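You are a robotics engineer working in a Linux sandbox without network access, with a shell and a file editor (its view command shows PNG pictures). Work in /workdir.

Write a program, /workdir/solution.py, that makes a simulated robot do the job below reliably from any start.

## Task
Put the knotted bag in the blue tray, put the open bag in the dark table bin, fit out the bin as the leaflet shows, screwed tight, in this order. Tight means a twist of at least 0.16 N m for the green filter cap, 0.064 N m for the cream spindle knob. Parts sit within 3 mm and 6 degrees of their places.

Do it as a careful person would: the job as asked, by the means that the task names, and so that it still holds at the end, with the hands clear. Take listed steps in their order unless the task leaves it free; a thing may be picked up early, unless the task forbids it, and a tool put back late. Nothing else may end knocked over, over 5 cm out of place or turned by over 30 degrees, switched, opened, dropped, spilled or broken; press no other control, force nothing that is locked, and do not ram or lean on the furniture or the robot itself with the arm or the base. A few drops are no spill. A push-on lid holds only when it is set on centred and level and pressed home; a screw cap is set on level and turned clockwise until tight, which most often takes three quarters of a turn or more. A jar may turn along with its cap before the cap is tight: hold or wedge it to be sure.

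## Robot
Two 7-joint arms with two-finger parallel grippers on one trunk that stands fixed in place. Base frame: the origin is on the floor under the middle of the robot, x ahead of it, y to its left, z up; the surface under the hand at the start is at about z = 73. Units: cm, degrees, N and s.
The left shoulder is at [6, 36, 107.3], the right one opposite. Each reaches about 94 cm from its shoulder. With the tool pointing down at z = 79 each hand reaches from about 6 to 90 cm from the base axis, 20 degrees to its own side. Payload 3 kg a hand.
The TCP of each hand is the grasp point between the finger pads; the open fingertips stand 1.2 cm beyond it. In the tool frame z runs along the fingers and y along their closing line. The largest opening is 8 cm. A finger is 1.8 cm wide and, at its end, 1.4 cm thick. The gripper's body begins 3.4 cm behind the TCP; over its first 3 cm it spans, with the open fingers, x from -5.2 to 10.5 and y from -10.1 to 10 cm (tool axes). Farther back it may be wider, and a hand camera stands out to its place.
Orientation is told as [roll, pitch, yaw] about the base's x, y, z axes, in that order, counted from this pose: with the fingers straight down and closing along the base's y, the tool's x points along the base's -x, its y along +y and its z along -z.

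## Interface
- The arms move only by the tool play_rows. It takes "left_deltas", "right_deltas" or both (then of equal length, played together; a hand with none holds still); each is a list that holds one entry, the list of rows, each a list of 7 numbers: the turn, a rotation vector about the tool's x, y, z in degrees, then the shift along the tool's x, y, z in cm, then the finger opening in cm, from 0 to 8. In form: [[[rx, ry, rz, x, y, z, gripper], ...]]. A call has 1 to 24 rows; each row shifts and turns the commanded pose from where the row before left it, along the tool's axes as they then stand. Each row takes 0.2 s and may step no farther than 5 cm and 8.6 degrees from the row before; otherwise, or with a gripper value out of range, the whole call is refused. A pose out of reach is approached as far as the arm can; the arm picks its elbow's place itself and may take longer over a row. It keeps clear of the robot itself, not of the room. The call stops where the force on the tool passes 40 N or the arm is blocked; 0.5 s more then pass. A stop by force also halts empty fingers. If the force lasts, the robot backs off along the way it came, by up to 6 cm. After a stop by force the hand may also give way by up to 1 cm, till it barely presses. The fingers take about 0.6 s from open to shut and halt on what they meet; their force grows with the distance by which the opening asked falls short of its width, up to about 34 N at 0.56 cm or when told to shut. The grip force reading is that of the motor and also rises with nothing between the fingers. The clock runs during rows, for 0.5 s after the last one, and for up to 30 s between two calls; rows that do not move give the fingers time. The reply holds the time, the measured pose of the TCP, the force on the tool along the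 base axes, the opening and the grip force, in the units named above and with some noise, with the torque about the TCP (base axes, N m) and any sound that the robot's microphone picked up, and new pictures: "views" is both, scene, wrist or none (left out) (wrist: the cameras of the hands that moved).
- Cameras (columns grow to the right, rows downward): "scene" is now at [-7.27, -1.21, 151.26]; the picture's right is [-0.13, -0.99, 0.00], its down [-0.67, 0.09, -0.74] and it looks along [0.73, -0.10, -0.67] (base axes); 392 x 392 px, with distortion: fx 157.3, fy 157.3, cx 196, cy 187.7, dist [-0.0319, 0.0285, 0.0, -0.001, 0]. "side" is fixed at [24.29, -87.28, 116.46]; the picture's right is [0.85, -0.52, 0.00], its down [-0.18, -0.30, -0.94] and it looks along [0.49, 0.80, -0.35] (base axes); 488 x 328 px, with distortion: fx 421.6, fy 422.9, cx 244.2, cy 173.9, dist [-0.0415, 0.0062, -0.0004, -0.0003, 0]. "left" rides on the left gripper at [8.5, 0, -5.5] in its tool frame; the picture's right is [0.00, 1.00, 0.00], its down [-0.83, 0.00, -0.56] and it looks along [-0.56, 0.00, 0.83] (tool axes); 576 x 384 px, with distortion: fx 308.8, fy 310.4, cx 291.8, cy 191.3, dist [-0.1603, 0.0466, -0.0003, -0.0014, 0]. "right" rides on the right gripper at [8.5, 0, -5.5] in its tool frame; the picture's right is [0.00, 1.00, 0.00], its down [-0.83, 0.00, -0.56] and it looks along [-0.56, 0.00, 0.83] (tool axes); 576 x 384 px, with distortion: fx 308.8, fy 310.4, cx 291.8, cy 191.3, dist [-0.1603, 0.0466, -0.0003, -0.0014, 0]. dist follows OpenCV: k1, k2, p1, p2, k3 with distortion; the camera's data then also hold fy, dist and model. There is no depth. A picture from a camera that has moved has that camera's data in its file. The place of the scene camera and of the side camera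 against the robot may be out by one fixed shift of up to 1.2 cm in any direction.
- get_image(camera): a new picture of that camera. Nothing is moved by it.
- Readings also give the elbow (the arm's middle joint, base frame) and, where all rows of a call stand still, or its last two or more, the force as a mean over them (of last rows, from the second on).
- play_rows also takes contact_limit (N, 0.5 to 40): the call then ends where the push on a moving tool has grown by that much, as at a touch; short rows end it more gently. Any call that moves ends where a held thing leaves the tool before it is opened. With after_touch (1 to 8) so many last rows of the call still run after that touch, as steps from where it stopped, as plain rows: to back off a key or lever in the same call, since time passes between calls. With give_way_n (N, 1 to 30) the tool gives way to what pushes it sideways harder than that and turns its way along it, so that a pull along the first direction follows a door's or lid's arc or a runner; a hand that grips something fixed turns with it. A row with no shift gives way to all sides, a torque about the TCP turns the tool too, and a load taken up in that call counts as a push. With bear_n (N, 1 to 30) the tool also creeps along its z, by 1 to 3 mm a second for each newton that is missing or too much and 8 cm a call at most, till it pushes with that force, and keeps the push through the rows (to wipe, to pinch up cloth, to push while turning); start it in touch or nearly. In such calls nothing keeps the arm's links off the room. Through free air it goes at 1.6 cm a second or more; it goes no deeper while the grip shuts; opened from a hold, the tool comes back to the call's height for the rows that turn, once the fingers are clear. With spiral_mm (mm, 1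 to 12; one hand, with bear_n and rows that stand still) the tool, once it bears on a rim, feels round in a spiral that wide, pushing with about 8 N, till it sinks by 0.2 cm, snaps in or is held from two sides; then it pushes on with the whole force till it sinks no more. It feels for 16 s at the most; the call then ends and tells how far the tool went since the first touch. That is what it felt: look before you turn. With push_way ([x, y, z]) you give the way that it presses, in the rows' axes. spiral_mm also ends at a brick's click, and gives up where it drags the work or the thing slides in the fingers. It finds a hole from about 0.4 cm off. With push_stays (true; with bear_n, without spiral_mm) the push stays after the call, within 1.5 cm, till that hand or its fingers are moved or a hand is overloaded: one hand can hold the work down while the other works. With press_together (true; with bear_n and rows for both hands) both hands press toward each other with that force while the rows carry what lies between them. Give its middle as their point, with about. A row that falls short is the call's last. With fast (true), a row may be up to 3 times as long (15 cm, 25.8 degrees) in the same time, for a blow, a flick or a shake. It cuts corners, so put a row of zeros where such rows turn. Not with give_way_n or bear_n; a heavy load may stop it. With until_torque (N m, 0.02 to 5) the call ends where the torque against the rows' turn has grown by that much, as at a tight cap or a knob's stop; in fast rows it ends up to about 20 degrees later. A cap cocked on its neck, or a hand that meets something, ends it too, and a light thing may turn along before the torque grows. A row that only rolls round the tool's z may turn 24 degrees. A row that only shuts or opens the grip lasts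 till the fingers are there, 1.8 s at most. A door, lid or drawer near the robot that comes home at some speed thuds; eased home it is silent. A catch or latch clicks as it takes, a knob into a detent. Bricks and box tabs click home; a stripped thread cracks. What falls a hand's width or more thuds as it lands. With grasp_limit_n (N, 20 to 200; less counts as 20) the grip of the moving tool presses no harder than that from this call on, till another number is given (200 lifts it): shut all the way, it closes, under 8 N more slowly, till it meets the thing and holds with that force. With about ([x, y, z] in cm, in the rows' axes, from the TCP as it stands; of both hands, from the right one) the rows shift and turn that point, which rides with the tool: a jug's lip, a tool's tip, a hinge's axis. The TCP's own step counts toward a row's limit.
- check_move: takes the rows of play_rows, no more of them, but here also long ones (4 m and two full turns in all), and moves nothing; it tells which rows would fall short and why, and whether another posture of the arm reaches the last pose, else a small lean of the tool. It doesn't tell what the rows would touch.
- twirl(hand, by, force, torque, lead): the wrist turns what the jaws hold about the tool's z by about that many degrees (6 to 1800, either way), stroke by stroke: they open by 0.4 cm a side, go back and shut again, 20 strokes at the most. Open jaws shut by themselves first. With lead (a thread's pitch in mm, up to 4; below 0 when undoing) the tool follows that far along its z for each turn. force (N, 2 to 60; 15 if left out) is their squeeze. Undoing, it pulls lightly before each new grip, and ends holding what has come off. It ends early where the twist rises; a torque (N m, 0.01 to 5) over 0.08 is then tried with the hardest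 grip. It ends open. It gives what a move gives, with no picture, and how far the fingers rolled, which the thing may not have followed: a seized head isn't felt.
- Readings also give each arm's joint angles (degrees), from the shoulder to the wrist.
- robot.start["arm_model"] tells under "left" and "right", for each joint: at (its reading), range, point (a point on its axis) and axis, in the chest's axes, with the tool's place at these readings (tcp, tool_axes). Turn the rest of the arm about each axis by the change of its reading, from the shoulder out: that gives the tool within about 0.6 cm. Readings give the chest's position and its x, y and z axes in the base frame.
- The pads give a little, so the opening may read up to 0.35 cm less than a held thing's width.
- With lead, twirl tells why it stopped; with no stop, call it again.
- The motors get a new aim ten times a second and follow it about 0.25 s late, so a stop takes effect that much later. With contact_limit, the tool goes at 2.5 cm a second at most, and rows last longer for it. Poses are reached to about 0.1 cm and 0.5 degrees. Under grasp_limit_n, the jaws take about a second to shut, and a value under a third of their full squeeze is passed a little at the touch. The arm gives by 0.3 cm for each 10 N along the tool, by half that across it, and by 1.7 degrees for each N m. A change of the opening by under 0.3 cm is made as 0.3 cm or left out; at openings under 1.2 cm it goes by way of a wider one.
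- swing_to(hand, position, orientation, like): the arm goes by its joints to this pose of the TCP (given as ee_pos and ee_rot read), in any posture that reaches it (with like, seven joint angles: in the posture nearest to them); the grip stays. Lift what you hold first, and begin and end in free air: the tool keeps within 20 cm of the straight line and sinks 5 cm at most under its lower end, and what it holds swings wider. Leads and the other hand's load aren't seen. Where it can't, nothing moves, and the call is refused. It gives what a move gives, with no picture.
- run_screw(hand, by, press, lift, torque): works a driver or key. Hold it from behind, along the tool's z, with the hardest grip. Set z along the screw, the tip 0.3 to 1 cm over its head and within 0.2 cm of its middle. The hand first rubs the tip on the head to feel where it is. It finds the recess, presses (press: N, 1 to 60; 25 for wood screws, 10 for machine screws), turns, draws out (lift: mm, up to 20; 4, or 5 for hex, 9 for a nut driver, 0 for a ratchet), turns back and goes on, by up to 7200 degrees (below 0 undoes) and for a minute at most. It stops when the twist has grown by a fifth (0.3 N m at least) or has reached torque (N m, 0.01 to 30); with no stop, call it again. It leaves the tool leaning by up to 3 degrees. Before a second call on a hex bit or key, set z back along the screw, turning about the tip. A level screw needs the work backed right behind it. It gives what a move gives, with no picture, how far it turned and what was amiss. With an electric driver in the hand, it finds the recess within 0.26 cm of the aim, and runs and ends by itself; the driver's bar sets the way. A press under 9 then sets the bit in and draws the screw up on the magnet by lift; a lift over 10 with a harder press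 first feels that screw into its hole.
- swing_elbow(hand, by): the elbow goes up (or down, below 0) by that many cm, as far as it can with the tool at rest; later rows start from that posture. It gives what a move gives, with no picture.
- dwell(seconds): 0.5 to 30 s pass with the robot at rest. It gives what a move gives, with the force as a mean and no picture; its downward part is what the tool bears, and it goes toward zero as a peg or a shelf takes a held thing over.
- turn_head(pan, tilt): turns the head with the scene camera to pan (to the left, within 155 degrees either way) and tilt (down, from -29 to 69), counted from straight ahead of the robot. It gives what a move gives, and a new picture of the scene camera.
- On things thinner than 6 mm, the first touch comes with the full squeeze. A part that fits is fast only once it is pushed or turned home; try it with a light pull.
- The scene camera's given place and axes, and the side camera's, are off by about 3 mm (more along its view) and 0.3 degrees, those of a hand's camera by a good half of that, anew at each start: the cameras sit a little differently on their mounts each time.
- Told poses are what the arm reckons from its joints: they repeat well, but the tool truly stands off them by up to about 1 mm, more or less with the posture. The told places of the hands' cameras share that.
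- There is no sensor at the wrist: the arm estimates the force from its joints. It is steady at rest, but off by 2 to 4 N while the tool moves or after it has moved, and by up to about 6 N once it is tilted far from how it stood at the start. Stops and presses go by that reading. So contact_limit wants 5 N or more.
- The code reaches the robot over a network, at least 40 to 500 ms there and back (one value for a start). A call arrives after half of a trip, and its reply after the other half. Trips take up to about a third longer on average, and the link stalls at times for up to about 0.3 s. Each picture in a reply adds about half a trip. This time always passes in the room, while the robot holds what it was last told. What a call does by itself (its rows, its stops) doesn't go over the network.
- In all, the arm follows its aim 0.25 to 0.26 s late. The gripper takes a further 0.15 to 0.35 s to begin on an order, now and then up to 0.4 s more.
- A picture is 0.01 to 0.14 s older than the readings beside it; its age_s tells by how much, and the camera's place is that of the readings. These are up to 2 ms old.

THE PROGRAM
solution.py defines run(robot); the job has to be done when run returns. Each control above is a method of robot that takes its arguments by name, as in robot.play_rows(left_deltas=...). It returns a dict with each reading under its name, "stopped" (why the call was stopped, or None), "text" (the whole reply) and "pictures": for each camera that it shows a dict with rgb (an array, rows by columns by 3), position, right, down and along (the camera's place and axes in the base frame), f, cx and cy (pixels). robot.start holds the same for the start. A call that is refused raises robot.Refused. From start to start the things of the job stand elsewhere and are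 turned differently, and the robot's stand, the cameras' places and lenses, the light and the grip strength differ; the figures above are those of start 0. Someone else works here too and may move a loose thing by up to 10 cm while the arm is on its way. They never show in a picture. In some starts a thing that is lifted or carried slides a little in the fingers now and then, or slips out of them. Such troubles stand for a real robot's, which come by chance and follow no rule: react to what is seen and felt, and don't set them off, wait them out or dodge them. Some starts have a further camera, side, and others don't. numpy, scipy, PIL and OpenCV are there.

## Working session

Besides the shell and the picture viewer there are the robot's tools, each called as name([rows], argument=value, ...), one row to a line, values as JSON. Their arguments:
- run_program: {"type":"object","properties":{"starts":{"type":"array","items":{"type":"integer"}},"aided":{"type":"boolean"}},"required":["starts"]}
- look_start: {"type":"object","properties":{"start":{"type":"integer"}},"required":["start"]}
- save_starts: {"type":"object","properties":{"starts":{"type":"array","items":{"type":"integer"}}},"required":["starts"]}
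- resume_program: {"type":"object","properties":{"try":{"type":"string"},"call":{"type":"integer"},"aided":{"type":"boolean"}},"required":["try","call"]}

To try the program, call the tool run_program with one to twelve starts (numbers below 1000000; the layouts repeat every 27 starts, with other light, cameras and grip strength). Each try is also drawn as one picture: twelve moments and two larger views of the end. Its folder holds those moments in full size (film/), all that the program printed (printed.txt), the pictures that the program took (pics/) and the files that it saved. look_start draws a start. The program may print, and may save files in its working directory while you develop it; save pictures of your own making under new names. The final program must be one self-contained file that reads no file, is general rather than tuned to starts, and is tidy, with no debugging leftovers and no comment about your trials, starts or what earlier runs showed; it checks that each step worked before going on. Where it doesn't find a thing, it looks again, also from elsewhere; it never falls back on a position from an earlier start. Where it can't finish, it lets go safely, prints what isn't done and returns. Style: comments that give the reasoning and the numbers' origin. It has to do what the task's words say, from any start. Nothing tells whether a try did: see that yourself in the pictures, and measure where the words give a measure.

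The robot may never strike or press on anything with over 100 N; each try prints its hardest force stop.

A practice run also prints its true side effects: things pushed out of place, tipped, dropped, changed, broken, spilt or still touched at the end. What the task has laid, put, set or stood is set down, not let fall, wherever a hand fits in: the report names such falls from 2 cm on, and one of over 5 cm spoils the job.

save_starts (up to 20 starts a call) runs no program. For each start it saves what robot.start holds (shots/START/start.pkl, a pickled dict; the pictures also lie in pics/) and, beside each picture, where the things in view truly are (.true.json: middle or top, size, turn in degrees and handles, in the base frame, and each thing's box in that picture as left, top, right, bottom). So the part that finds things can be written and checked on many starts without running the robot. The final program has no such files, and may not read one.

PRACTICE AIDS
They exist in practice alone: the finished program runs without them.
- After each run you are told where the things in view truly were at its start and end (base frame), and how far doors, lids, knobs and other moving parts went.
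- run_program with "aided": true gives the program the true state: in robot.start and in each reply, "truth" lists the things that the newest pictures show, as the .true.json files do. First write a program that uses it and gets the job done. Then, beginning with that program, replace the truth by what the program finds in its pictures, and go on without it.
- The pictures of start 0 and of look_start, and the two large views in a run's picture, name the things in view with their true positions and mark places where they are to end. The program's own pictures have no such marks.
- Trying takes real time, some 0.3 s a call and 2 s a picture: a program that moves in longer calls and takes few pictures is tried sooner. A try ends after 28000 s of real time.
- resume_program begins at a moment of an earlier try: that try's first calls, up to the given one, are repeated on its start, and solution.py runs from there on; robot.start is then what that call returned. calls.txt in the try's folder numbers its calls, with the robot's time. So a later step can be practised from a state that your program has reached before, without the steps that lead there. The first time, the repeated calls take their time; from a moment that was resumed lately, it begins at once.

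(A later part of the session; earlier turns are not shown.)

```bash
cd /workdir; cat dev/lg.sh; cat dev/hook.py; ls runs/039_start210 runs/039_start210/* | head -40; W=200 sh dev/lg.sh runs/039_start210 195 300
```

```text
# lg.sh RUN [from-call to-call] ; with a range also the single calls
if [ -n "$2" ]; then awk -v a=$2 -v b=$3 '{n=substr($1,2)+0} n>=a&&n<=b' $1/log.txt; else grep -v '\]     \. ' $1/log.txt; fi | sed 's/np.float64//g; s/array//g; s/, /,/g; s/  */ /g; s/\[ /[/g; s/ \]/]/g; s/\([ \[,-]\)0\./\1./g' | cut -c1-${W:-200}


# ======== development only
import pickle, time, traceback, builtins
np.set_printoptions(precision=2, suppress=True, linewidth=250)
_LOG = open('log.txt', 'w'); _REC = []; _J = []; _S = {'truth': [], 'n': 0, 'clock': 0, 'last': {}}
def log(*a): builtins.print(f"[{_S['n']} {_S['clock']:.0f}s]", *a, file=_LOG, flush=True)
_NAMES = {'knotted bag':'knotted bag','open bag':'open bag','rim ring':'green rim ring','lid':'cream bin lid','filter':'charcoal filter','bag roll':'small bag roll','brush':'round wooden brush','scent bottle':'small scent bottle','filter cap':'green filter cap','spindle knob':'cream spindle knob','tray':'blue tray','bin':'dark table bin'}
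def _true(thing, pos=None, raw=False):
    pos = thing.pos if pos is None else pos
    if pos is None: return ''
    c = []
    for t in _S['truth']:
        if t['name'] == _NAMES[thing.name] and 'centre' in t:
            p = np.array([*t['centre'][:2], t['foot_top_z'][0] if 'foot_top_z' in t else t.get('top_z', 0) - 10.9])
            if thing.kind.slab: p = p - turn(UP, t['yaw'] + 90) @ [*thing.kind.slab[4], 0]
            c.append((np.linalg.norm(p - pos), p, t))
    if not c: return ''
    _, p, t = min(c, key=lambda x: x[0])
    if raw: return p, t
    return f"ERR {pos - p} yaw {t.get('yaw')} tilt {t.get('tilt', '')}"
class _Spy:
    def __init__(s, r): s.r = r; s.start = r.start; s.Refused = r.Refused
    def __getattr__(s, name):
        def call(**k):
            r = getattr(s.r, name)(**k); _S['n'] += 1; _S['clock'] = r.get('clock', _S['clock'])
            h = k.get('hand') or ('left' if 'left_deltas' in k else 'right'); rows = k.get(h + '_deltas', [[]])[0]
            extra = [l for l in r['text'].split('\n') if not l.startswith(('left_', 'right_', 'chest', 'head', 'clock', 'left joints', 'right joints', 'picture', 'stops so far')) and l.strip()]
            extra = ['TOUCH' if 'changed by as much as was asked' in l and 'force' in l else l for l in extra]
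            o = {a: b for a, b in k.items() if 'deltas' not in a}
            if r.get('truth'): _S['truth'] = r['truth']
            a = _S['job'].arm
            q = a.held is not None and not a.held.seated and h == a.side and _true(a.held, a.load.pos - a.pos + r[h + '_ee_pos'], True)
            if q:
                ro, pi, ya = r[h + '_ee_rot']; rel = (np.array(q[1]['centre']) - r[h + '_ee_pos']) @ tool_axes(ya, pi, ro)
                if _S.get('rel') is None: _S['rel'] = rel
                if np.linalg.norm(rel - _S['rel']) > (.8 if a.held.kind in BAGS else .25):
                    log('SLIDE', a.held.name, rel - _S['rel'], 'pitch', pi, 'tilt', q[1].get('tilt'), 'at', np.array(q[1]['centre']), 'Fz', r[h + '_ft_force'][2]); _S['rel'] = rel
            elif a.held is None:
                _S['rel'] = None
                if 'grasp_limit_n' in k and _S.get('step') is not None and rows[0][6] == 0:
                    q = _true(_S['parts'][_S['step']], None, True); ro, pi, ya = r[h + '_ee_rot']
                    if q: _S['rel'] = (np.array(q[1]['centre']) - r[h + '_ee_pos']) @ tool_axes(ya, pi, ro)
            o.pop('push_way', None); _J.append((_S['n'], h, r[h + '_ee_pos'], r[h + '_ee_rot'], r[h + '_joint angles'], r[h + '_elbow']))
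            log('    .', h[0], len(rows), np.array(r[h + '_ee_pos']), np.array(r[h + '_ee_rot']), 'F', np.array(r[h + '_ft_force']), 'T', r[h + '_wrist_torque'], 'w', r[h + '_gripper_width'], *[f'{a[:7]}={b}' for a, b in o.items()], *extra)
            return r
        return call
def _wrap(owner, name, after=None, before=None):
    f = owner[name] if isinstance(owner, dict) else getattr(owner, name)
    def g(*a, **k):
        try: before and before(*a, **k)
        except Exception as e: log('HOOK', name, repr(e))
        t0 = time.process_time(); r = f(*a, **k); _S['dt'] = time.process_time() - t0
        try: after and after(r, *a, **k)
        except Exception as e: log('HOOK', name, repr(e))
        return r
    if isinstance(owner, dict): owner[name] = g
    else: setattr(owner, name, g)
def _rec(v, a):
    sc = _S['job'].scene
    _REC.append(dict(n=_S['n'], side=a.side, pic=a.picture, pos=a.pos, axes=a.axes, width=a.width, mount=a.mount, hue=a.board_hue, truth=_S['truth'],
                     held=a.held and (a.held.name, a.held_pos.copy(), a.held_axis.copy()), step=_S.get('step'),
                     scene=[(t.name, t.pos, t.axes, t.rests_on and sc.things.index(t.rests_on)) for t in sc.things]))
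_wrap(Arm, 'look', _rec)
_wrap(globals(), 'calibrate_camera', lambda r, a: log('calib', a.side, a.mount - CAMERA_MOUNT, r, a.board_hue))
_wrap(globals(), 'fit_edges', lambda r, *a, **k: _S.update(found=r[2]))
def _logfit(r, s, t, v, pos, *a, **k):
    if _S.get('quiet'): return
    q = _true(t, r[1], True); m = t.placed(r[1], r[2]).middle
    e = '' if not q else f"ERR {(r[1] - q[0]) if t.kind.slab or t.kind in BAGS or not q[1].get('tilt') else m - q[1]['centre']} tilt {q[1].get('tilt')}"
    log('  fit', t.name, len(v), f"merit {r[0]:.2f} edges {r[3]:.2f}", r[1], 'd', r[1] - pos, *(['axis', r[2][:, 2]] if r[2][2, 2] < .9999 else []), e)
_wrap(Scene, 'fit', _logfit)
_wrap(Scene, 'best_fit', lambda *a: (_S.update(quiet=0), _logfit(*a)), lambda *a: _S.update(quiet=1))
_wrap(Scene, 'search', lambda r, s, t, v, *a, **k: log(" search", t.name, r, k, f"{_S['dt']:.1f}s"))
_wrap(Scene, 'make_out', lambda r, s, t, v, *a: (_S.update(quiet=0), log(' make_out', t.name, len(v), *a, *[(round(f.merit, 2), f.pos, f.axes[:, 2]) for f in r[:2]], f"{_S['dt']:.1f}s", r and _true(t, r[0].pos))), lambda *a: _S.update(quiet=1))
_wrap(Job, 'choose_grip', lambda r, j, p: log(' grip', p.name, r and (r.arm.side, round(float(r.cost), 2), r.opening, r.arm.angles(p.axes @ r.axes).round(), r.pitch, r.yaw and float(r.yaw)), f"{_S['dt']:.1f}s"))
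def _held(r, a, v):
    q = _true(a.held, a.load.pos, True)
    log('  held', a.held.name, 'd', r[0] - a.held_pos, f"tilt {np.degrees(np.cross(a.held_axis, r[1])[1]):.1f}", *(('TRUE d', (q[0] - a.load.pos) @ a.axes, q[1].get('tilt')) if q else ()))
_wrap(globals(), 'fit_load', _held)
_wrap(Job, 'fit', before=lambda j, p: (log('STEP', p.name), _S.update(step=_S['parts'].index(p))))
_wrap(Job, 'stroke', lambda r, j, p, *a, **k: k.get('pieces') and log('  torques', p.name, p.turned, list(r[0])))
_wrap(Job, 'insert', lambda r, j, y: log('  inserted', j.arm.held.name, 'off', j.arm.load.pos - j.arm.held.home, 'feels', _S['feel']), before=lambda *a: _S.update(feel=0))
_wrap(Arm, 'feel', before=lambda *a, **k: _S.update(feel=_S.get('feel', 0) + 1))
for _n in ('survey', 'hunt', 'sight_seat', 'screw', 'recover', 'set_aside', 'draw_nearer'):
    _wrap(Job, _n, before=lambda *a, _n=_n, **k: log(' ' + _n, *[x.name for x in a if isinstance(x, Thing)]))
_wrap(Job, 'let_go', before=lambda *a, **k: log(' leave '))
_wrap(Trouble, '__init__', before=lambda s, *a: log('TROUBLE', *a))
_wrap(Job, '__init__', lambda _, j, r: _S.update(job=j, parts=list(j.scene.parts)))
_run = run
def run(robot):
    try:
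        _run(_Spy(robot))
    except BaseException:
        log(traceback.format_exc()[-900:]); builtins.print("CRASH")
    finally:
        log('END cpu', round(time.process_time()))
        pickle.dump(dict(start={k: v for k, v in robot.start.items() if k != 'pictures'}, rec=_REC, joints=_J), open('views.pkl', 'wb'))
runs/039_start210/calls.txt
runs/039_start210/film.png
runs/039_start210/log.txt
runs/039_start210/printed.txt
runs/039_start210/solution.py
runs/039_start210/views.pkl

runs/039_start210:
calls.txt
film
film.png
log.txt
pics
printed.txt
solution.py
views.pkl

runs/039_start210/film:
00_0s.png
01_40s.png
02_69s.png
03_111s.png
04_141s.png
05_211s.png
06_268s.png
07_369s.png
08_461s.png
09_647s.png
10_766s.png
11_873s.png

runs/039_start210/pics:
000_left.json
000_left.png
000_right.json
000_right.png
000_scene.json
000_scene.png
000_side.json
000_side.png
[195 363s] . r 2 [73.21 3.63 93.16] [.2 -5.5 -22.] F [.8 -1.4 9.9] T [-.39,.01,.12] w 4.84
[196 369s] . r 20 [73.12 3.34 93.19] [.5 -5.4 117.3] F [.2 .2 .1] T [-.05,.05,-.04] w 5.95
[197 370s] . r 1 [73.16 3.41 93.15] [.6 -5.5 112.1] F [.9 -.5 .7] T [-.12,.06,.24] w 5.95
[198 370s] . r 1 [73.11 3.43 93.12] [.6 -5.5 107.2] F [.4 -1.2 .5] T [.11,.07,.07] w 5.95
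[199 371s] . r 1 [73.13 3.4 93.16] [.6 -5.5 102.1] F [.8 -1.2 .6] T [.12,.02,-.02] w 5.95
[200 372s] . r 1 [73.09 3.47 93.12] [.6 -5.5 97.1] F [.1 -1.2 -.1] T [-.09,-.19,-.06] w 5.95
[201 373s] . r 1 [73.14 3.41 93.09] [.6 -5.5 92.] F [.3 -2.3 .3] T [.11,-.05,-.01] w 5.95
[202 373s] . r 1 [73.11 3.48 93.17] [.6 -5.5 86.9] F [-.1 -2.4 -.3] T [.04,.03,.02] w 5.95
[202 373s] torques filter cap 1070.0 [(0.24),(0.07),(-.02),(-.06),(-.01),(0.02)]
[203 375s] . r 6 [73.22 3.5 93.64] [-.1 -4.9 117.9] F [.5 -.8 .3] T [-.16,-.04,.01] w 5.95
[204 377s] . r 1 [73.22 3.49 93.64] [. -4.8 117.8] F [.6 -.9 .5] T [-.21,-.03,.01] w 4.87 grasp_l=200
[205 378s] . r 4 [73.35 3.54 93.63] [-.1 -4.8 113.2] F [1.4 -3.4 23.] T [-.11,.3,.53] w 4.87 bear_n=25.0
[206 379s] . r 1 [73.35 3.53 93.63] [-.1 -4.8 108.6] F [1.7 -2.3 24.9] T [-.27,.5,.56] w 4.87 bear_n=25.0
[207 380s] . r 1 [73.37 3.51 93.63] [-.1 -4.9 103.4] F [.8 -1.4 24.7] T [-.15,.52,.26] w 4.87 bear_n=25.0
[208 381s] . r 1 [73.4 3.53 93.63] [-.1 -5. 98.4] F [3.3 .5 23.5] T [-.41,.4,.49] w 4.87 bear_n=25.0
[209 382s] . r 1 [73.4 3.5 93.63] [. -5.1 93.7] F [.9 -.5 25.7] T [-.25,.55,.31] w 4.87 bear_n=25.0
[210 382s] . r 1 [73.41 3.41 93.63] [. -5.2 88.3] F [.7 -.6 24.9] T [-.3,.39,.39] w 4.87 bear_n=25.0
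[211 383s] . r 2 [73.3 3.38 93.64] [. -5.2 87.7] F [1.9 -.6 8.9] T [-.13,.18,-.04] w 4.87
[211 383s] torques filter cap 1070.0 [(0.53),(0.56),(0.26),(0.49),(0.31),(0.39)]
[211 383s] leave 
[212 385s] . r 1 [73.29 3.37 93.63] [. -5.2 87.7] F [.8 -.5 .5] T [-.14,.1,-.13] w 5.86 grasp_l=200
[213 386s] . r 4 [73.16 3.39 96.45] [. -5.2 87.7] F [-.1 -.4 .9] T [-.13,.03,-.02] w 5.86
[213 386s] TROUBLE the right hand does not get to its place
[213 386s] recover filter cap
[213 386s] leave 
[214 388s] . r 1 [73.25 3.36 96.45] [. -5.2 87.7] F [.2 -.1 .9] T [-.22,.0,-.09] w 6.85 grasp_l=200
[215 389s] . r 6 [73.18 3.4 103.99] [. -5.2 87.7] F [-.3 -.7 1.1] T [-.04,-.15,-.05] w 6.85
[215 389s] survey
[216 393s] . r 15 [68.75 -23.99 108.65] [-.4 14.7 -.3] F [-.1 .2 -.6] T [-.05,-.07,.2] w 7.97
[217 396s] . l 11 [68.8 19.96 108.48] [.3 15.1 -.2] F [.3 1.1 -2.6] T [-.23,-.07,.02] w 8.0
[218 397s] . l 1 [68.82 19.87 108.42] [.2 15.1 -.2] F [. .5 -2.8] T [-.13,.06,-.05] w 8.0 views=wrist
[219 397s] . r 1 [68.76 -23.92 108.6] [-.4 14.7 -.2] F [. -.4 -.7] T [-.18,.0,-.07] w 7.97 views=wrist
[220 399s] . l 4 [75.64 31.05 105.33] [-.4 8.2 .] F [-.8 -.4 -1.8] T [.07,-.17,.12] w 8.0
[221 400s] . r 4 [75.62 -34.98 105.35] [.5 8.4 .2] F [-1.1 -2.5 1.2] T [.04,-.36,.14] w 7.97
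[222 401s] . l 1 [75.61 31. 105.35] [-.3 8.1 .] F [-1.2 . -1.6] T [-.03,-.02,.16] w 8.0 views=wrist
[223 402s] . r 1 [75.61 -35.08 105.34] [.3 8.3 .1] F [-1.5 -2.7 1.6] T [.1,-.26,.03] w 7.97 views=wrist
[223 402s] fit bin 4 merit .54 edges .60 [73.26 3.51 73.91] d [.03 .02 -.02] ERR [.06 -.09 .01] tilt 0
[223 402s] fit tray 4 merit .35 edges .62 [65.46 32.34 73.92] d [-.09 .22 -.08] ERR [-.24 .14 .02] tilt 0
[223 402s] fit scent bottle 4 merit .72 edges .86 [74.57 -36.06 73.91] d [. .01 .01] ERR [-.03 -.06 .01] tilt 0
[223 402s] fit brush 4 merit .45 edges .67 [67.19 -39.54 73.91] d [.02 .05 .02] ERR [-.01 -.04 .01] tilt 0
[223 402s] fit bag roll 4 merit .51 edges .69 [56.16 -17.05 73.95] d [.05 .01 .01] ERR [.06 -.05 .05] tilt 0
[223 402s] fit bag roll 4 merit .56 edges .76 [75.59 -28.1 73.92] d [.02 .01 .04] ERR [-.01 -.1 .02] tilt 0
[223 402s] fit spindle knob 4 merit .59 edges .71 [74.85 -41.46 73.89] d [.01 .01 -.] ERR [-.05 -.06 -.01] tilt 0
[223 402s] fit spindle knob 4 merit .64 edges .80 [61.32 -22.59 73.96] d [.07 -.03 .06] ERR [.02 -.09 .06] tilt 0
[223 402s] hunt filter cap
[223 402s] make_out filter cap 4 ((0.8),([73.5 , 3.57,91.79]),([.01,-. , 1.])) ((0.8),([73.49, 3.57,91.79]),([.02,. ,1.])) 3.8s ERR [. -.13 -.01] yaw -32.0 tilt 0
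[224 409s] . l 10 [44.97 46.89 104.96] [-.1 -.3 .3] F [.3 . -1.6] T [-.01,-.01,.04] w 8.0
[225 413s] . r 12 [73.97 3.44 103.56] [-.1 -10.2 -4.9] F [-.1 -1.4 .2] T [.03,-.05,.13] w 7.97
[226 415s] . r 1 [73.98 3.57 103.59] [-.1 -10.2 -4.9] F [.2 -1.7 1.] T [-.07,-.01,.13] w 7.97 views=wrist
[227 418s] . r 11 [73.67 4. 103.61] [.2 -9.8 70.1] F [.5 -1.3 .1] T [.06,-.1,.11] w 7.97
[228 418s] . r 1 [73.67 3.98 103.63] [.2 -9.8 69.9] F [.3 -1.4 .3] T [.03,-.14,.1] w 7.97 views=wrist
[228 418s] fit filter cap 2 merit .61 edges .66 [73.53 3.66 91.77] d [.28 .15 -.04] ERR [.03 -.04 -.03] tilt 0
[228 418s] STEP filter cap
[228 418s] grip filter cap ('right',.37,7.800000000000001,([70.,-5., .]),-5,115.0) .4s
[229 420s] . r 1 [73.23 3.49 101.67] [-.4 -5.1 70.] F [.7 -1. -1.1] T [.21,.02,.12] w 7.97
[230 421s] . r 1 [73.22 3.38 101.66] [-.3 -5.1 70.] F [1.1 -1.3 -1.] T [.25,.16,.16] w 7.97 views=wrist
[230 421s] fit filter cap 1 merit .66 edges .70 [73.52 3.64 91.72] d [.26 .13 -.09] ERR [.02 -.06 -.08] tilt 0
[231 424s] . r 11 [73.53 3.71 96.41] [.2 -4.9 70.] F [-1.1 -1.1 .6] T [-.01,-.21,-.08] w 7.97 contact=8.0
[232 424s] . r 1 [73.55 3.71 96.41] [.2 -4.9 70.] F [-1. -1. .6] T [.0,-.18,-.07] w 7.97 views=wrist
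[232 424s] fit filter cap 1 merit .53 edges .58 [73.53 3.69 91.75] d [.02 .05 .03] ERR [.03 -.01 -.05] tilt 0
[232 424s] fit filter cap 2 merit .60 edges .62 [73.53 3.62 91.78] d [-. -.07 .03] ERR [.03 -.08 -.02] tilt 0
[233 426s] . r 6 [73.5 3.62 93.65] [.2 -4.9 70.] F [.5 -2.4 1.1] T [.01,-.05,-.02] w 7.97 contact=8.0
[234 428s] . r 1 [73.49 3.58 93.61] [.1 -4.9 70.] F [.3 -1.9 .7] T [-.1,.12,.16] w 4.77 grasp_l=200
[234 428s] screw filter cap
[235 430s] . r 7 [73.53 3.7 93.73] [-.2 -4.6 112.3] F [1.8 -1.1 4.3] T [-.16,-.04,.16] w 5.86
[236 432s] . r 1 [73.5 3.65 93.67] [-.2 -4.8 112.3] F [-1.4 -2.2 2.] T [-.03,.02,-.11] w 4.77 grasp_l=200
[237 437s] . r 21 [73.51 3.71 93.59] [.2 -4.1 -26.6] F [-3.8 -3.4 27.1] T [.03,.74,.43] w 4.77 bear_n=25.0
[238 438s] . r 2 [73.49 3.69 93.64] [.3 -3.5 -27.3] F [-2.4 -3.7 10.1] T [.53,.6,.26] w 4.77
[239 444s] . r 20 [73.53 3.7 93.66] [-.3 -3. 111.8] F [.9 -.4 9.3] T [-.53,.22,-.15] w 5.86
[240 445s] . r 1 [73.62 3.58 93.64] [-.3 -3.3 107.1] F [.4 -2.3 7.5] T [-.54,.2,.2] w 5.86
[241 445s] . r 1 [73.6 3.54 93.64] [-.4 -3.3 102.3] F [2.4 -1.7 7.1] T [-.53,.35,.14] w 5.86
[242 446s] . r 1 [73.58 3.5 93.62] [-.3 -3.3 97.5] F [1.5 -2.9 8.4] T [-.46,.07,.14] w 5.86
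[243 447s] . r 1 [73.62 3.56 93.6] [-.1 -3.5 92.4] F [.7 -2.7 8.1] T [-.35,.06,.15] w 5.86
[244 448s] . r 1 [73.59 3.51 93.61] [-.3 -3.7 87.5] F [2.8 -1.4 8.1] T [-.42,.27,.28] w 5.83
[245 449s] . r 1 [73.57 3.49 93.6] [. -3.7 82.6] F [.8 -1.2 7.7] T [-.36,.07,-.03] w 5.86
[245 449s] torques filter cap 1240.0 [(0.2),(0.14),(0.14),(0.15),(0.28),(-.03)]
[246 450s] . r 6 [73.51 3.82 93.6] [-.1 -4.9 111.8] F [4.5 1. 8.2] T [-.38,.14,-.21] w 5.83
[247 452s] . r 1 [73.42 3.79 93.56] [. -4.9 112.] F [1.2 -1. 7.8] T [-.32,.19,.13] w 4.77 grasp_l=200
[248 454s] . r 4 [73.53 3.72 93.57] [. -4.9 108.] F [-.2 -2. 22.8] T [-.81,.76,.47] w 4.77 bear_n=25.0
[249 455s] . r 1 [73.53 3.72 93.57] [. -4.8 102.9] F [-.8 -3.5 24.1] T [-.47,.43,.64] w 4.77 bear_n=25.0
[250 455s] . r 1 [73.52 3.73 93.57] [. -4.6 97.9] F [-2.9 -3.7 25.2] T [-.74,.48,.58] w 4.77 bear_n=25.0
[251 456s] . r 1 [73.54 3.7 93.57] [.1 -4.5 92.8] F [-.7 -2.3 26.9] T [-.9,.61,.29] w 4.77 bear_n=25.0
[252 457s] . r 1 [73.53 3.7 93.57] [.1 -4.4 87.9] F [.3 -3.4 24.3] T [-.94,.62,.51] w 4.77 bear_n=25.0
[253 458s] . r 1 [73.53 3.68 93.57] [.1 -4.2 82.9] F [1.2 -3.6 25.1] T [-.91,.86,.53] w 4.77 bear_n=25.0
[254 459s] . r 2 [73.48 3.63 93.71] [.1 -4. 82.4] F [.2 -3.7 10.6] T [-.68,.43,.22] w 4.77
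[254 459s] torques filter cap 1240.0 [(0.47),(0.64),(0.58),(0.29),(0.51),(0.53)]
[254 459s] leave 
[255 461s] . r 1 [73.48 3.59 93.95] [.1 -3.3 82.5] F [2.6 -1.2 1.8] T [-.05,.26,-.01] w 5.74 grasp_l=200
[256 462s] . r 3 [73.43 3.7 95.6] [.1 -5.8 82.2] F [1.4 -1.7 -1.7] T [.07,.06,.01] w 5.77
[257 463s] . r 1 [73.45 3.59 96.44] [. -4.2 82.2] F [.6 -2.2 -.2] T [-.01,.06,.09] w 5.77
[258 464s] . r 1 [73.48 3.63 96.46] [. -4.2 82.2] F [.7 -2.1 .4] T [.06,.07,.04] w 4.77 grasp_l=200
[259 468s] . r 16 [73.49 3.6 93.99] [-.3 -3.6 82.2] F [1.1 -1.7 .6] T [-.18,.05,.16] w 4.74 contact=12.0 TOUCH
[259 468s] leave 
[260 469s] . r 1 [73.48 3.57 94.] [.2 -3.9 82.3] F [1.1 -1.9 .6] T [-.13,.02,.04] w 5.74 grasp_l=200
[261 473s] . r 16 [73.55 3.55 93.79] [.1 -2.9 82.6] F [1.1 -1.3 16.9] T [-1.05,.52,-.09] w 5.74 bear_n=15.0
[261 473s] leave 
[262 475s] . r 1 [73.57 3.44 93.86] [.5 -1.8 82.6] F [2.3 -2.9 1.9] T [-.18,.12,-.06] w 6.73 grasp_l=200
[263 476s] . r 3 [73.37 3.72 95.33] [-.7 -6.4 82.2] F [1.1 -1.2 -1.2] T [.08,.0,-.02] w 6.76
[264 477s] . r 1 [73.45 3.56 96.39] [.2 -4.3 82.1] F [.7 -1.2 -.4] T [-.08,.13,.02] w 6.76
[265 479s] . r 1 [73.49 3.63 96.43] [.1 -4. 82.5] F [-.4 -1.9 .5] T [.0,-.06,-.07] w 4.77 grasp_l=200
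[266 483s] . r 16 [73.48 3.58 93.99] [.1 -3.6 82.4] F [.2 -1.2 4.1] T [-.23,-.19,.14] w 4.74 contact=12.0 TOUCH
[266 483s] leave 
[267 484s] . r 1 [73.46 3.54 94.01] [.2 -3.9 82.5] F [-.2 -1.5 2.8] T [-.16,-.1,.21] w 5.74 grasp_l=200
[268 488s] . r 16 [73.49 3.58 93.89] [.3 -3.4 81.9] F [2.2 1.1 15.1] T [-.54,.58,.08] w 5.74 bear_n=20.0
[268 488s] leave 
[269 489s] . r 1 [73.59 3.48 94.08] [.5 -3.7 81.8] F [1.7 -1.7 3.6] T [-.19,.02,-.2] w 6.7 grasp_l=200
[270 490s] . r 3 [73.31 3.66 95.3] [-.3 -4.2 82.9] F [-.5 -.9 -.5] T [.01,-.09,-.08] w 6.76
[271 491s] . r 1 [73.48 3.62 96.54] [.2 -4.2 82.3] F [.8 -1. .3] T [.06,.23,.11] w 6.76
[272 493s] . r 1 [73.47 3.62 96.54] [.2 -4.1 82.3] F [.7 -.4 1.1] T [-.01,.17,.11] w 4.74 grasp_l=200
[273 497s] . r 16 [73.5 3.6 94.04] [-.2 -3.8 82.3] F [-.5 -3.2 3.1] T [-.02,-.02,.13] w 4.74 contact=12.0 TOUCH
[273 497s] leave 
[274 498s] . r 1 [73.47 3.55 94.03] [. -3.9 82.4] F [-.4 -3.6 4.2] T [-.03,.08,.14] w 5.74 grasp_l=200
[275 502s] . r 16 [73.53 3.57 93.7] [.8 -2.4 82.6] F [5.2 .9 25.7] T [-1.48,1.08,.18] w 5.74 bear_n=25.0
[275 502s] leave 
[276 504s] . r 1 [73.56 3.42 93.83] [1.1 -1.7 82.7] F [2.5 -1.7 3.7] T [-.17,-.11,.04] w 6.7 grasp_l=200
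[277 506s] . r 3 [73.34 3.66 94.65] [-.7 -6.5 82.3] F [.6 .3 .9] T [-.2,.0,-.1] w 6.73
[278 506s] . r 1 [73.46 3.67 96.52] [.2 -4.1 82.2] F [-.7 -.5 -.8] T [.1,-.12,-.13] w 6.73
[279 508s] . r 1 [73.49 3.57 96.57] [.2 -4.1 82.2] F [-.5 -.2 .3] T [-.05,-.15,-.02] w 4.74 grasp_l=200
[280 512s] . r 16 [73.52 3.61 94.02] [-.2 -3.7 82.2] F [1.6 -2.8 1.9] T [-.06,.22,.19] w 4.74 contact=12.0 TOUCH
[280 512s] leave 
[281 513s] . r 1 [73.47 3.58 94.01] [. -3.9 82.3] F [1.2 -3.2 3.3] T [-.19,.27,.14] w 5.74 grasp_l=200
[282 517s] . r 16 [73.48 3.59 93.83] [.4 -2.9 82.1] F [3.8 3.4 24.4] T [-1.29,.96,-.03] w 5.7 bear_n=29.0
[282 517s] leave 
[283 519s] . r 1 [73.49 3.46 93.91] [.6 -2. 82.1] F [3. -2.5 3.2] T [-.03,-.1,.09] w 6.7 grasp_l=200
[284 521s] . r 3 [73.45 3.62 94.87] [-.3 -6.1 82.5] F [-.4 -.5 1.1] T [-.23,-.24,-.1] w 6.73
[285 521s] . r 1 [73.47 3.61 96.47] [-.1 -4. 82.4] F [. -1.1 .1] T [-.11,-.1,.09] w 6.73
[286 523s] . r 1 [73.46 3.63 96.5] [-.1 -4. 82.5] F [.3 -1.3 1.3] T [-.14,-.1,.06] w 4.74 grasp_l=200
[287 527s] . r 16 [73.42 3.61 93.99] [.1 -3.6 82.4] F [.2 -2.8 2.4] T [-.09,-.09,.15] w 4.74 contact=12.0 TOUCH
[287 527s] leave 
[288 528s] . r 1 [73.41 3.59 94.01] [.2 -3.9 82.5] F [.5 -2.4 2.5] T [-.1,-.03,.05] w 5.74 grasp_l=200
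[289 532s] . r 16 [73.54 3.59 93.72] [.7 -2.4 82.6] F [3.6 1.4 31.1] T [-1.5,1.04,.14] w 5.7 bear_n=29.0
[289 532s] TROUBLE the filter cap clings to a finger
[289 532s] recover filter cap
[290 533s] . r 2 [73.49 3.47 93.89] [.5 -3.2 82.6] F [.9 -.3 13.2] T [-.58,.43,.17] w 5.74
[290 533s] leave 
[291 534s] . r 1 [73.61 3.44 94.06] [.6 -3.6 82.5] F [2.8 -1. 3.1] T [.06,-.05,.11] w 6.7 grasp_l=200
[292 536s] . r 7 [73.34 3.43 102.94] [.1 -4.1 82.5] F [. -1.1 -.2] T [-.09,-.05,.02] w 6.73
[292 536s] survey
[293 540s] . r 14 [68.75 -23.89 108.51] [.2 15. -.2] F [.2 -1.7 -1.8] T [.11,.16,.17] w 8.0
[294 543s] . l 11 [68.8 20.09 108.44] [.3 15.2 .2] F [-.1 .7 -3.2] T [-.07,-.03,.08] w 8.0
[295 544s] . l 1 [68.8 20.12 108.39] [.2 15.2 .2] F [-.7 1.1 -3.6] T [-.2,-.01,.09] w 8.0 views=wrist
[296 544s] . r 1 [68.74 -23.9 108.48] [.2 15. -.1] F [.8 -.3 -1.9] T [-.02,.05,-.09] w 8.0 views=wrist
[297 546s] . l 4 [75.67 31.14 105.37] [-.4 8.1 -.1] F [1.5 -.7 -1.4] T [.04,-.17,-.04] w 8.0
[298 547s] . r 4 [75.69 -34.78 105.4] [. 7.9 .1] F [. -.2 -1.1] T [-.1,-.07,-.08] w 8.0
[299 548s] . l 1 [75.69 31.1 105.33] [-.3 8. -.1] F [1.1 -.1 -2.2] T [-.03,.02,-.05] w 8.0 views=wrist
[300 549s] . r 1 [75.71 -34.8 105.41] [-.1 7.8 .1] F [.4 -.8 -1.1] T [-.18,-.04,-.15] w 8.0 views=wrist
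[300 549s] fit bin 4 merit .13 edges .43 [73.26 3.36 73.77] d [-.24 -.27 -.12] ERR [.06 -.34 -.13] tilt 0
[300 549s] fit bin 4 merit .10 edges .40 [73.25 3.53 73.95] d [.25 .53 .05] ERR [.05 -.17 .05] tilt 0
[300 549s] fit bin 4 merit .08 edges .39 [73.27 3.34 73.78] d [.27 -1.66 -.12] ERR [.07 -.36 -.12] tilt 0
[300 549s] fit bin 4 merit -.07 edges .33 [73.14 3.79 73.7] d [-.86 1.79 -.2] ERR [-.06 .09 -.2] tilt 0
[300 549s] search bin False {'to_beat': (0.2805130013210072)} 1.6s
[300 549s] fit tray 4 merit .29 edges .57 [65.44 32.17 73.89] d [-.03 -.17 -.02] ERR [-.26 -.03 -.01] tilt 0
[300 549s] fit scent bottle 4 merit -.63 edges .23 [74.78 -35.97 73.91] d [.21 .09 .] ERR [.18 .03 .01] tilt 0
[300 549s] search scent bottle False {'to_beat': .1} .0s
[300 549s] fit brush 4 merit .43 edges .65 [67.2 -39.54 73.9] d [.01 -. -.01] ERR [. -.04 -.] tilt 0
[300 549s] fit bag roll 4 merit .48 edges .65 [56.15 -17.03 73.95] d [-.01 .02 .] ERR [.05 -.03 .05] tilt 0
[300 549s] fit bag roll 4 merit -.83 edges .25 [76.14 -27.89 73.93] d [.54 .21 .02] ERR [.54 .11 .03] tilt 0
[300 549s] search bag roll False {'to_beat': .1} .1s
[300 549s] fit spindle knob 4 merit -.11 edges .36 [75.21 -41.39 73.89] d [.36 .07 -.01] ERR [.31 .01 -.01] tilt 0
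[300 549s] fit spindle knob 4 merit -.27 edges .37 [54.04 42.91 73.9] d [1.04 .91 .] ERR [-7.26 65.41 .] tilt 0
[300 549s] fit spindle knob 4 merit -.11 edges .32 [74.91 -41.46 73.9] d [-.09 .04 -.] ERR [.01 -.06 -.] tilt 0
[300 549s] fit spindle knob 4 merit -.20 edges .28 [90.87 -52.33 73.9] d [-.13 .67 -.] ERR [15.97 -10.93 -.] tilt 0
[300 549s] search spindle knob False {'to_beat': .1} .5s
[300 549s] fit spindle knob 4 merit -.68 edges .49 [61.33 -22.59 73.97] d [.01 -. .01] ERR [.03 -.09 .07] tilt 0
[300 549s] fit spindle knob 4 merit -.27 edges .37 [54.04 42.91 73.9] d [1.04 .91 .] ERR [-7.26 65.41 .] tilt 0
[300 549s] fit spindle knob 4 merit -.20 edges .28 [90.87 -52.33 73.9] d [-.13 .67 -.] ERR [15.97 -10.93 -.] tilt 0
[300 549s] fit spindle knob 4 merit -.53 edges .17 [53.35 34.79 73.9] d [.35 .29 .] ERR [-7.95 57.29 .] tilt 0
[300 549s] search spindle knob False {'to_beat': .1} .5s
```

```bash
cd /workdir; grep -n -B8 -A12 "^THREADS" src/20_things.py; grep -n -A6 "^CAP" src/20_things.py
```

```text
192-BAGS = (KNOTTED_BAG, OPEN_BAG)
193-REVERSIBLE = (FILTER, ROLL)     # the same at both ends
194-
195-# length: degrees from the start of the thread to its end; lead: cm for each turn; twist: what the
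196-# task calls tight. The lid turns along under its cap at about 0.018 N m for each N that presses
197-# it down, so 25 N hold it against well over twice that twist. The knob is squeezed lightly: then
198-# the pads slip at about 0.4 N m, which spares its thread.
199-Thread = collections.namedtuple("Thread", "length lead twist press squeeze")
200:THREADS = {CAP: Thread(530.0, 0.3, 0.16, 25.0, 200), KNOB: Thread(2140.0, 0.1, 0.064, 7.0, 20)}
201-
202-
203-class Thing:
204-    """A thing of the job: where the middle of its foot is, how it is turned, and where it belongs.
205-
206-    seat is the place for its foot in the frame of its host.
207-    """
208-
209-    def __init__(self, kind, host=None, seat=None):
210-        self.kind, self.name = kind, kind.name
211-        self.host, self.seat = host, seat
212-        self.pos, self.axes = None, np.eye(3)       # no place while it is in a hand or lost
175:CAP = Kind("filter cap", [(0, 2.3, "black"), (2.04, 2.3, "black"), (2.04, 0, "lime"), (2.46, 0.03, "lime"),
176-                          (2.45, 2.66, "lime"), (0, 2.7, "lime")], grip=0.8, widths=(4.5, 5.2))
177-ROLL = Kind("bag roll", [(0.47, 0, "green"), (1.75, 0.05, "green"), (1.76, 1.58, "fir"), (1.77, 1.96, "pale"),
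178-                         (1.77, 4.23, "fir"), (1.76, 4.6, "green"), (1.75, 6.15, "green"), (0.47, 6.2, "green"),
179-                         (0.47, 5.9, "green")],
180-            grip=4.4, widths=(3.1, 3.7), holds=[(3.1, (3.1, 3.7)), (0.9, (3.1, 3.7))])
181-KNOB = Kind("spindle knob", [(0, 0, "pale"), (0.89, 0, "pale"), (0.9, 0.5, "pale"), (1.37, 0.51, "pale"),
```

```bash
cd /workdir; W=150 sh dev/lg.sh runs/039_start210 135 195 | grep -v " fit "; for s in 205 265; do echo == $s; grep -n "torques filter cap\|TROUBLE" runs/039_start$s/log.txt | sed 's/np.float64//g' | cut -c1-150; done
```

```text
[135 274s] . r 2 [73.12 3.71 92.85] [.3 -5.3 -22.2] F [-1.7 -1.2 8.2] T [-.39,-.1,.05] w 4.84
[136 279s] . r 20 [73.21 3.36 93.01] [.4 -5.2 117.3] F [-.6 -1.7 .9] T [.07,-.22,-.04] w 5.95
[137 280s] . r 1 [73.24 3.36 93.04] [.4 -5.1 112.1] F [-1. -1.7 .8] T [.03,-.12,-.01] w 5.95
[138 281s] . r 1 [73.2 3.37 93.11] [.4 -5.2 107.1] F [-.9 -.5 .7] T [-.04,-.24,.02] w 5.95
[139 282s] . r 1 [73.19 3.4 93.08] [.5 -5.2 102.1] F [-1.2 -.9 2.4] T [-.08,-.23,.01] w 5.95
[140 282s] . r 1 [73.19 3.38 93.05] [.5 -5.2 97.3] F [-.9 -.8 1.2] T [-.04,-.12,.01] w 5.95
[141 283s] . r 1 [73.18 3.37 93.03] [.5 -5.2 92.1] F [-.9 -1.4 .6] T [-.03,-.08,-.06] w 5.95
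[142 284s] . r 1 [73.18 3.37 93.03] [.5 -5.2 87.] F [-.1 -1.9 1.5] T [-.09,.06,.01] w 5.95
[142 284s] torques filter cap 560.0 [(-.01),(0.02),(0.01),(0.01),(-.06),(0.01)]
[143 286s] . r 6 [73.16 3.49 93.63] [-.1 -5. 118.] F [.4 -.4 .3] T [.03,.08,.07] w 5.95
[144 287s] . r 1 [73.2 3.47 93.69] [-.2 -5. 117.7] F [.8 -.1 .5] T [.01,.05,.03] w 4.9 grasp_l=200
[145 289s] . r 4 [73.23 3.48 93.67] [-.3 -5. 112.8] F [-5. -3.9 24.8] T [-.26,.41,.21] w 4.9 bear_n=25.0
[146 290s] . r 1 [73.23 3.49 93.67] [-.3 -5.1 107.8] F [-6. -5.9 25.8] T [-.23,.34,.16] w 4.9 bear_n=25.0
[147 290s] . r 1 [73.24 3.49 93.66] [-.3 -5.1 103.] F [-5.3 -5.5 24.2] T [-.36,.21,-.05] w 4.9 bear_n=25.0
[148 291s] . r 1 [73.24 3.5 93.66] [-.3 -5.2 97.6] F [-5.5 -4.5 25.2] T [-.47,.44,.08] w 4.9 bear_n=25.0
[149 292s] . r 1 [73.25 3.5 93.65] [-.4 -5.2 92.9] F [-5.7 -4.4 24.6] T [-.33,.28,.05] w 4.9 bear_n=25.0
[150 293s] . r 1 [73.29 3.54 93.65] [-.4 -5.3 87.8] F [-.9 -2.7 25.] T [-.09,.3,.02] w 4.9 bear_n=25.0
[151 294s] . r 2 [73.3 3.52 93.65] [-.4 -5.3 87.8] F [2. -.7 7.] T [.05,.15,.04] w 4.9
[151 294s] torques filter cap 560.0 [(0.21),(0.16),(-.05),(0.08),(0.05),(0.02)]
[152 296s] . r 6 [73.1 3.42 93.2] [.1 -4.8 117.4] F [-.1 -1.4 .8] T [-.1,.01,-.06] w 5.89
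[153 298s] . r 1 [73.15 3.42 93.18] [.6 -5. 117.3] F [-.2 -1.8 .] T [-.01,.06,.11] w 4.9 grasp_l=200
[154 302s] . r 21 [73.33 3.61 93.05] [.6 -5.8 -22.7] F [-3.9 -3.1 27.9] T [-.42,.12,.15] w 4.9 bear_n=25.0
[155 304s] . r 2 [73.32 3.59 93.05] [.6 -5.8 -22.6] F [2.7 -.2 11.6] T [-.46,-.1,.1] w 4.9
[156 309s] . r 20 [73.14 3.47 93.03] [.2 -5.6 117.6] F [.5 -.7 .5] T [.12,.06,-.01] w 5.89
[157 310s] . r 1 [73.11 3.46 93.] [.2 -5.6 112.4] F [.6 -.3 .8] T [.01,-.12,.13] w 5.89
[158 310s] . r 1 [73.13 3.52 93.01] [.2 -5.6 107.4] F [.5 -.8 .7] T [-.12,.04,.21] w 5.89
[159 311s] . r 1 [73.12 3.51 93.04] [.2 -5.6 102.5] F [-.4 -.9 .8] T [-.04,.0,-.04] w 5.89
[160 312s] . r 1 [73.12 3.5 93.03] [.2 -5.6 97.4] F [.2 -1.3 .8] T [.01,-.1,.02] w 5.89
[161 313s] . r 1 [73.09 3.56 92.98] [.3 -5.7 92.4] F [.1 -1.3 .1] T [.1,.01,.12] w 5.89
[162 314s] . r 1 [73.14 3.5 93.02] [.2 -5.7 87.3] F [-.1 -.2 1.] T [-.08,-.03,-.05] w 5.89
[162 314s] torques filter cap 730.0 [(0.13),(0.21),(-.04),(0.02),(0.12),(-.05)]
[163 315s] . r 6 [73.22 3.5 93.68] [.3 -4.8 117.7] F [-.3 -.8 .5] T [-.16,-.03,-.04] w 5.89
[164 317s] . r 1 [73.2 3.53 93.68] [.4 -4.8 117.7] F [-.3 -.7 .5] T [-.15,-.06,.04] w 4.8 grasp_l=200
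[165 318s] . r 4 [73.22 3.55 93.66] [.2 -4.8 112.7] F [-4.3 -4.1 25.5] T [-.33,.48,.01] w 4.8 bear_n=25.0
[166 319s] . r 1 [73.23 3.55 93.66] [.2 -4.8 107.7] F [-3.6 -5.2 24.3] T [-.28,.31,.04] w 4.8 bear_n=25.0
[167 320s] . r 1 [73.23 3.57 93.66] [.2 -4.8 102.8] F [-4.9 -3.5 25.9] T [-.53,.24,.02] w 4.8 bear_n=25.0
[168 321s] . r 1 [73.24 3.57 93.66] [.1 -4.8 97.9] F [-4.8 -3.3 24.5] T [-.38,.35,.13] w 4.8 bear_n=25.0
[169 322s] . r 1 [73.26 3.58 93.65] [.1 -4.9 92.4] F [-6.1 -4.2 25.6] T [-.3,.37,-.01] w 4.8 bear_n=25.0
[170 322s] . r 1 [73.27 3.58 93.65] [.1 -4.9 87.5] F [-4.6 -4.1 25.6] T [-.3,.37,-.05] w 4.8 bear_n=25.0
[171 323s] . r 2 [73.31 3.61 93.65] [.1 -5. 87.5] F [1.3 1.1 7.6] T [-.21,.17,-.11] w 4.77
[171 323s] torques filter cap 730.0 [(0.01),(0.04),(0.02),(0.13),(-.01),(-.05)]
[172 326s] . r 6 [73.23 3.4 93.3] [. -4.9 117.6] F [-.6 -.9 1.1] T [-.15,-.15,.07] w 5.89
[173 328s] . r 1 [73.2 3.41 93.2] [-.2 -4.9 117.5] F [.1 -1.2 1.3] T [-.09,.1,.06] w 4.77 grasp_l=200
[174 333s] . r 21 [73.23 3.72 93.1] [-.1 -5.3 -22.1] F [-2.4 -3.2 25.1] T [-.3,.01,-.04] w 4.77 bear_n=25.0
[175 334s] . r 2 [73.23 3.71 93.11] [-.2 -5.2 -22.1] F [1.8 -.1 8.2] T [-.03,-.11,.02] w 4.77
[176 339s] . r 20 [73.21 3.37 93.09] [.6 -5.1 117.3] F [-.2 -.2 .] T [-.17,-.15,.14] w 5.89
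[177 340s] . r 1 [73.1 3.38 93.2] [.5 -5.1 112.2] F [-.3 -.9 .6] T [.04,-.23,-.1] w 5.89
[178 340s] . r 1 [73.12 3.38 93.11] [.6 -5.2 107.2] F [.2 .6 .2] T [-.27,-.01,-.01] w 5.89
[179 341s] . r 1 [73.16 3.35 93.14] [.6 -5.1 102.] F [-.5 -.5 -.7] T [-.08,.14,-.06] w 5.89
[180 342s] . r 1 [73.14 3.43 93.11] [.6 -5.2 97.1] F [-1. -.8 -.5] T [.19,-.15,-.03] w 5.89
[181 343s] . r 1 [73.17 3.42 93.22] [.6 -5.2 92.] F [.5 -.1 -.3] T [-.23,.18,-.14] w 5.89
[182 344s] . r 1 [73.16 3.4 93.17] [.7 -5.1 87.2] F [1.3 1.1 -1.1] T [-.21,.2,-.04] w 5.89
[182 344s] torques filter cap 900.0 [(-.1),(-.01),(-.06),(-.03),(-.14),(-.04)]
[183 345s] . r 6 [73.14 3.47 93.62] [. -5.1 117.7] F [1.8 .8 .] T [-.42,.21,-.08] w 5.89
[184 347s] . r 1 [73.16 3.47 93.65] [-.1 -5.1 117.6] F [1.5 .7 -.1] T [-.36,.2,-.09] w 4.84 grasp_l=200
[185 348s] . r 4 [73.19 3.49 93.64] [-.2 -5.1 112.5] F [-5.1 -2.6 25.1] T [-.53,.32,.09] w 4.84 bear_n=25.0
[186 349s] . r 1 [73.19 3.49 93.63] [-.3 -5.1 107.6] F [-5.4 -3.7 24.2] T [-.46,.29,.07] w 4.84 bear_n=25.0
[187 350s] . r 1 [73.19 3.5 93.63] [-.3 -5.2 102.8] F [-4.6 -3.7 24.9] T [-.19,.39,.07] w 4.84 bear_n=25.0
[188 351s] . r 1 [73.24 3.55 93.6] [-.3 -5.2 97.7] F [-4.5 -4.3 23.8] T [-.15,.26,-.06] w 4.84 bear_n=25.0
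[189 352s] . r 1 [73.27 3.57 93.6] [-.3 -5.3 92.4] F [-2.2 -2.9 25.3] T [-.41,.34,-.07] w 4.84 bear_n=25.0
[190 352s] . r 1 [73.27 3.58 93.59] [-.3 -5.3 87.5] F [-3.5 -4.1 23.5] T [-.12,.23,.02] w 4.84 bear_n=25.0
[191 354s] . r 2 [73.29 3.57 93.6] [-.3 -5.2 87.4] F [1.1 .6 8.4] T [-.09,.05,-.16] w 4.84
[191 354s] torques filter cap 900.0 [(0.09),(0.07),(0.07),(-.06),(-.07),(0.02)]
[192 356s] . r 6 [73.14 3.38 93.26] [.1 -4.9 117.7] F [2.1 -1.9 .1] T [.09,.08,.0] w 5.95
[193 357s] . r 1 [73.18 3.36 93.17] [.2 -4.9 117.7] F [2.8 -1.6 -.1] T [.07,.21,-.07] w 4.84 grasp_l=200
[194 362s] . r 21 [73.27 3.77 93.16] [.1 -5.6 -21.5] F [-1.8 -2. 25.4] T [-.4,.0,.48] w 4.84 bear_n=25.0
[195 363s] . r 2 [73.21 3.63 93.16] [.2 -5.5 -22.] F [.8 -1.4 9.9] T [-.39,.01,.12] w 4.84
== 205
264:[148 290s]   torques filter cap 560.0 [(0.02), (0.17), (0.17), (0.07), (0.03), (0.09)]
274:[157 300s]   torques filter cap 560.0 [(0.35), (0.53), (0.47), (0.31), (0.38), (0.41)]
286:[168 320s]   torques filter cap 730.0 [(0.05), (0.06), (0.12), (0.1), (0.03), (0.1)]
296:[177 330s]   torques filter cap 730.0 [(0.48), (0.27), (0.38), (0.53), (0.43), (0.33)]
300:[179 334s] TROUBLE the right hand does not get to its place
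353:[211 398s]   torques filter cap 900.0 [(0.01), (0.09), (0.05), (-0.02), (0.02), (0.04)]
363:[220 408s]   torques filter cap 900.0 [(0.35), (0.39), (0.33), (0.45), (0.51), (0.42)]
419:[254 464s] TROUBLE the bag roll is no longer where it was
456:[273 505s] TROUBLE the bag roll is no longer where it was
1081:[753 1355s] TROUBLE the bin is never where it was last seen
1214:[825 1491s] TROUBLE the bin is never where it was last seen
== 265
256:[141 293s]   torques filter cap 560.0 [(0.17), (-0.14), (-0.19), (0.11), (0.07), (0.16)]
266:[150 303s]   torques filter cap 560.0 [(0.22), (0.25), (0.64), (0.51), (0.34), (0.5)]
270:[152 306s] TROUBLE the right hand does not get to its place
323:[184 370s]   torques filter cap 730.0 [(-0.06), (0.02), (0.04), (0.01), (0.17), (0.06)]
333:[193 381s]   torques filter cap 730.0 [(0.42), (0.41), (0.3), (0.32), (0.3), (0.48)]
345:[204 402s]   torques filter cap 900.0 [(-0.02), (-0.27), (-0.03), (0.07), (0.07), (0.07)]
355:[213 412s]   torques filter cap 900.0 [(0.34), (0.33), (0.45), (0.42), (0.35), (0.44)]
359:[215 415s] TROUBLE the right hand does not get to its place
412:[247 480s]   torques filter cap 1070.0 [(-0.08), (0.03), (0.06), (-0.09), (0.1), (-0.11)]
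422:[256 491s]   torques filter cap 1070.0 [(0.24), (0.44), (0.64), (0.49), (0.35), (0.47)]
476:[288 548s] TROUBLE the bag roll is no longer where it was
```

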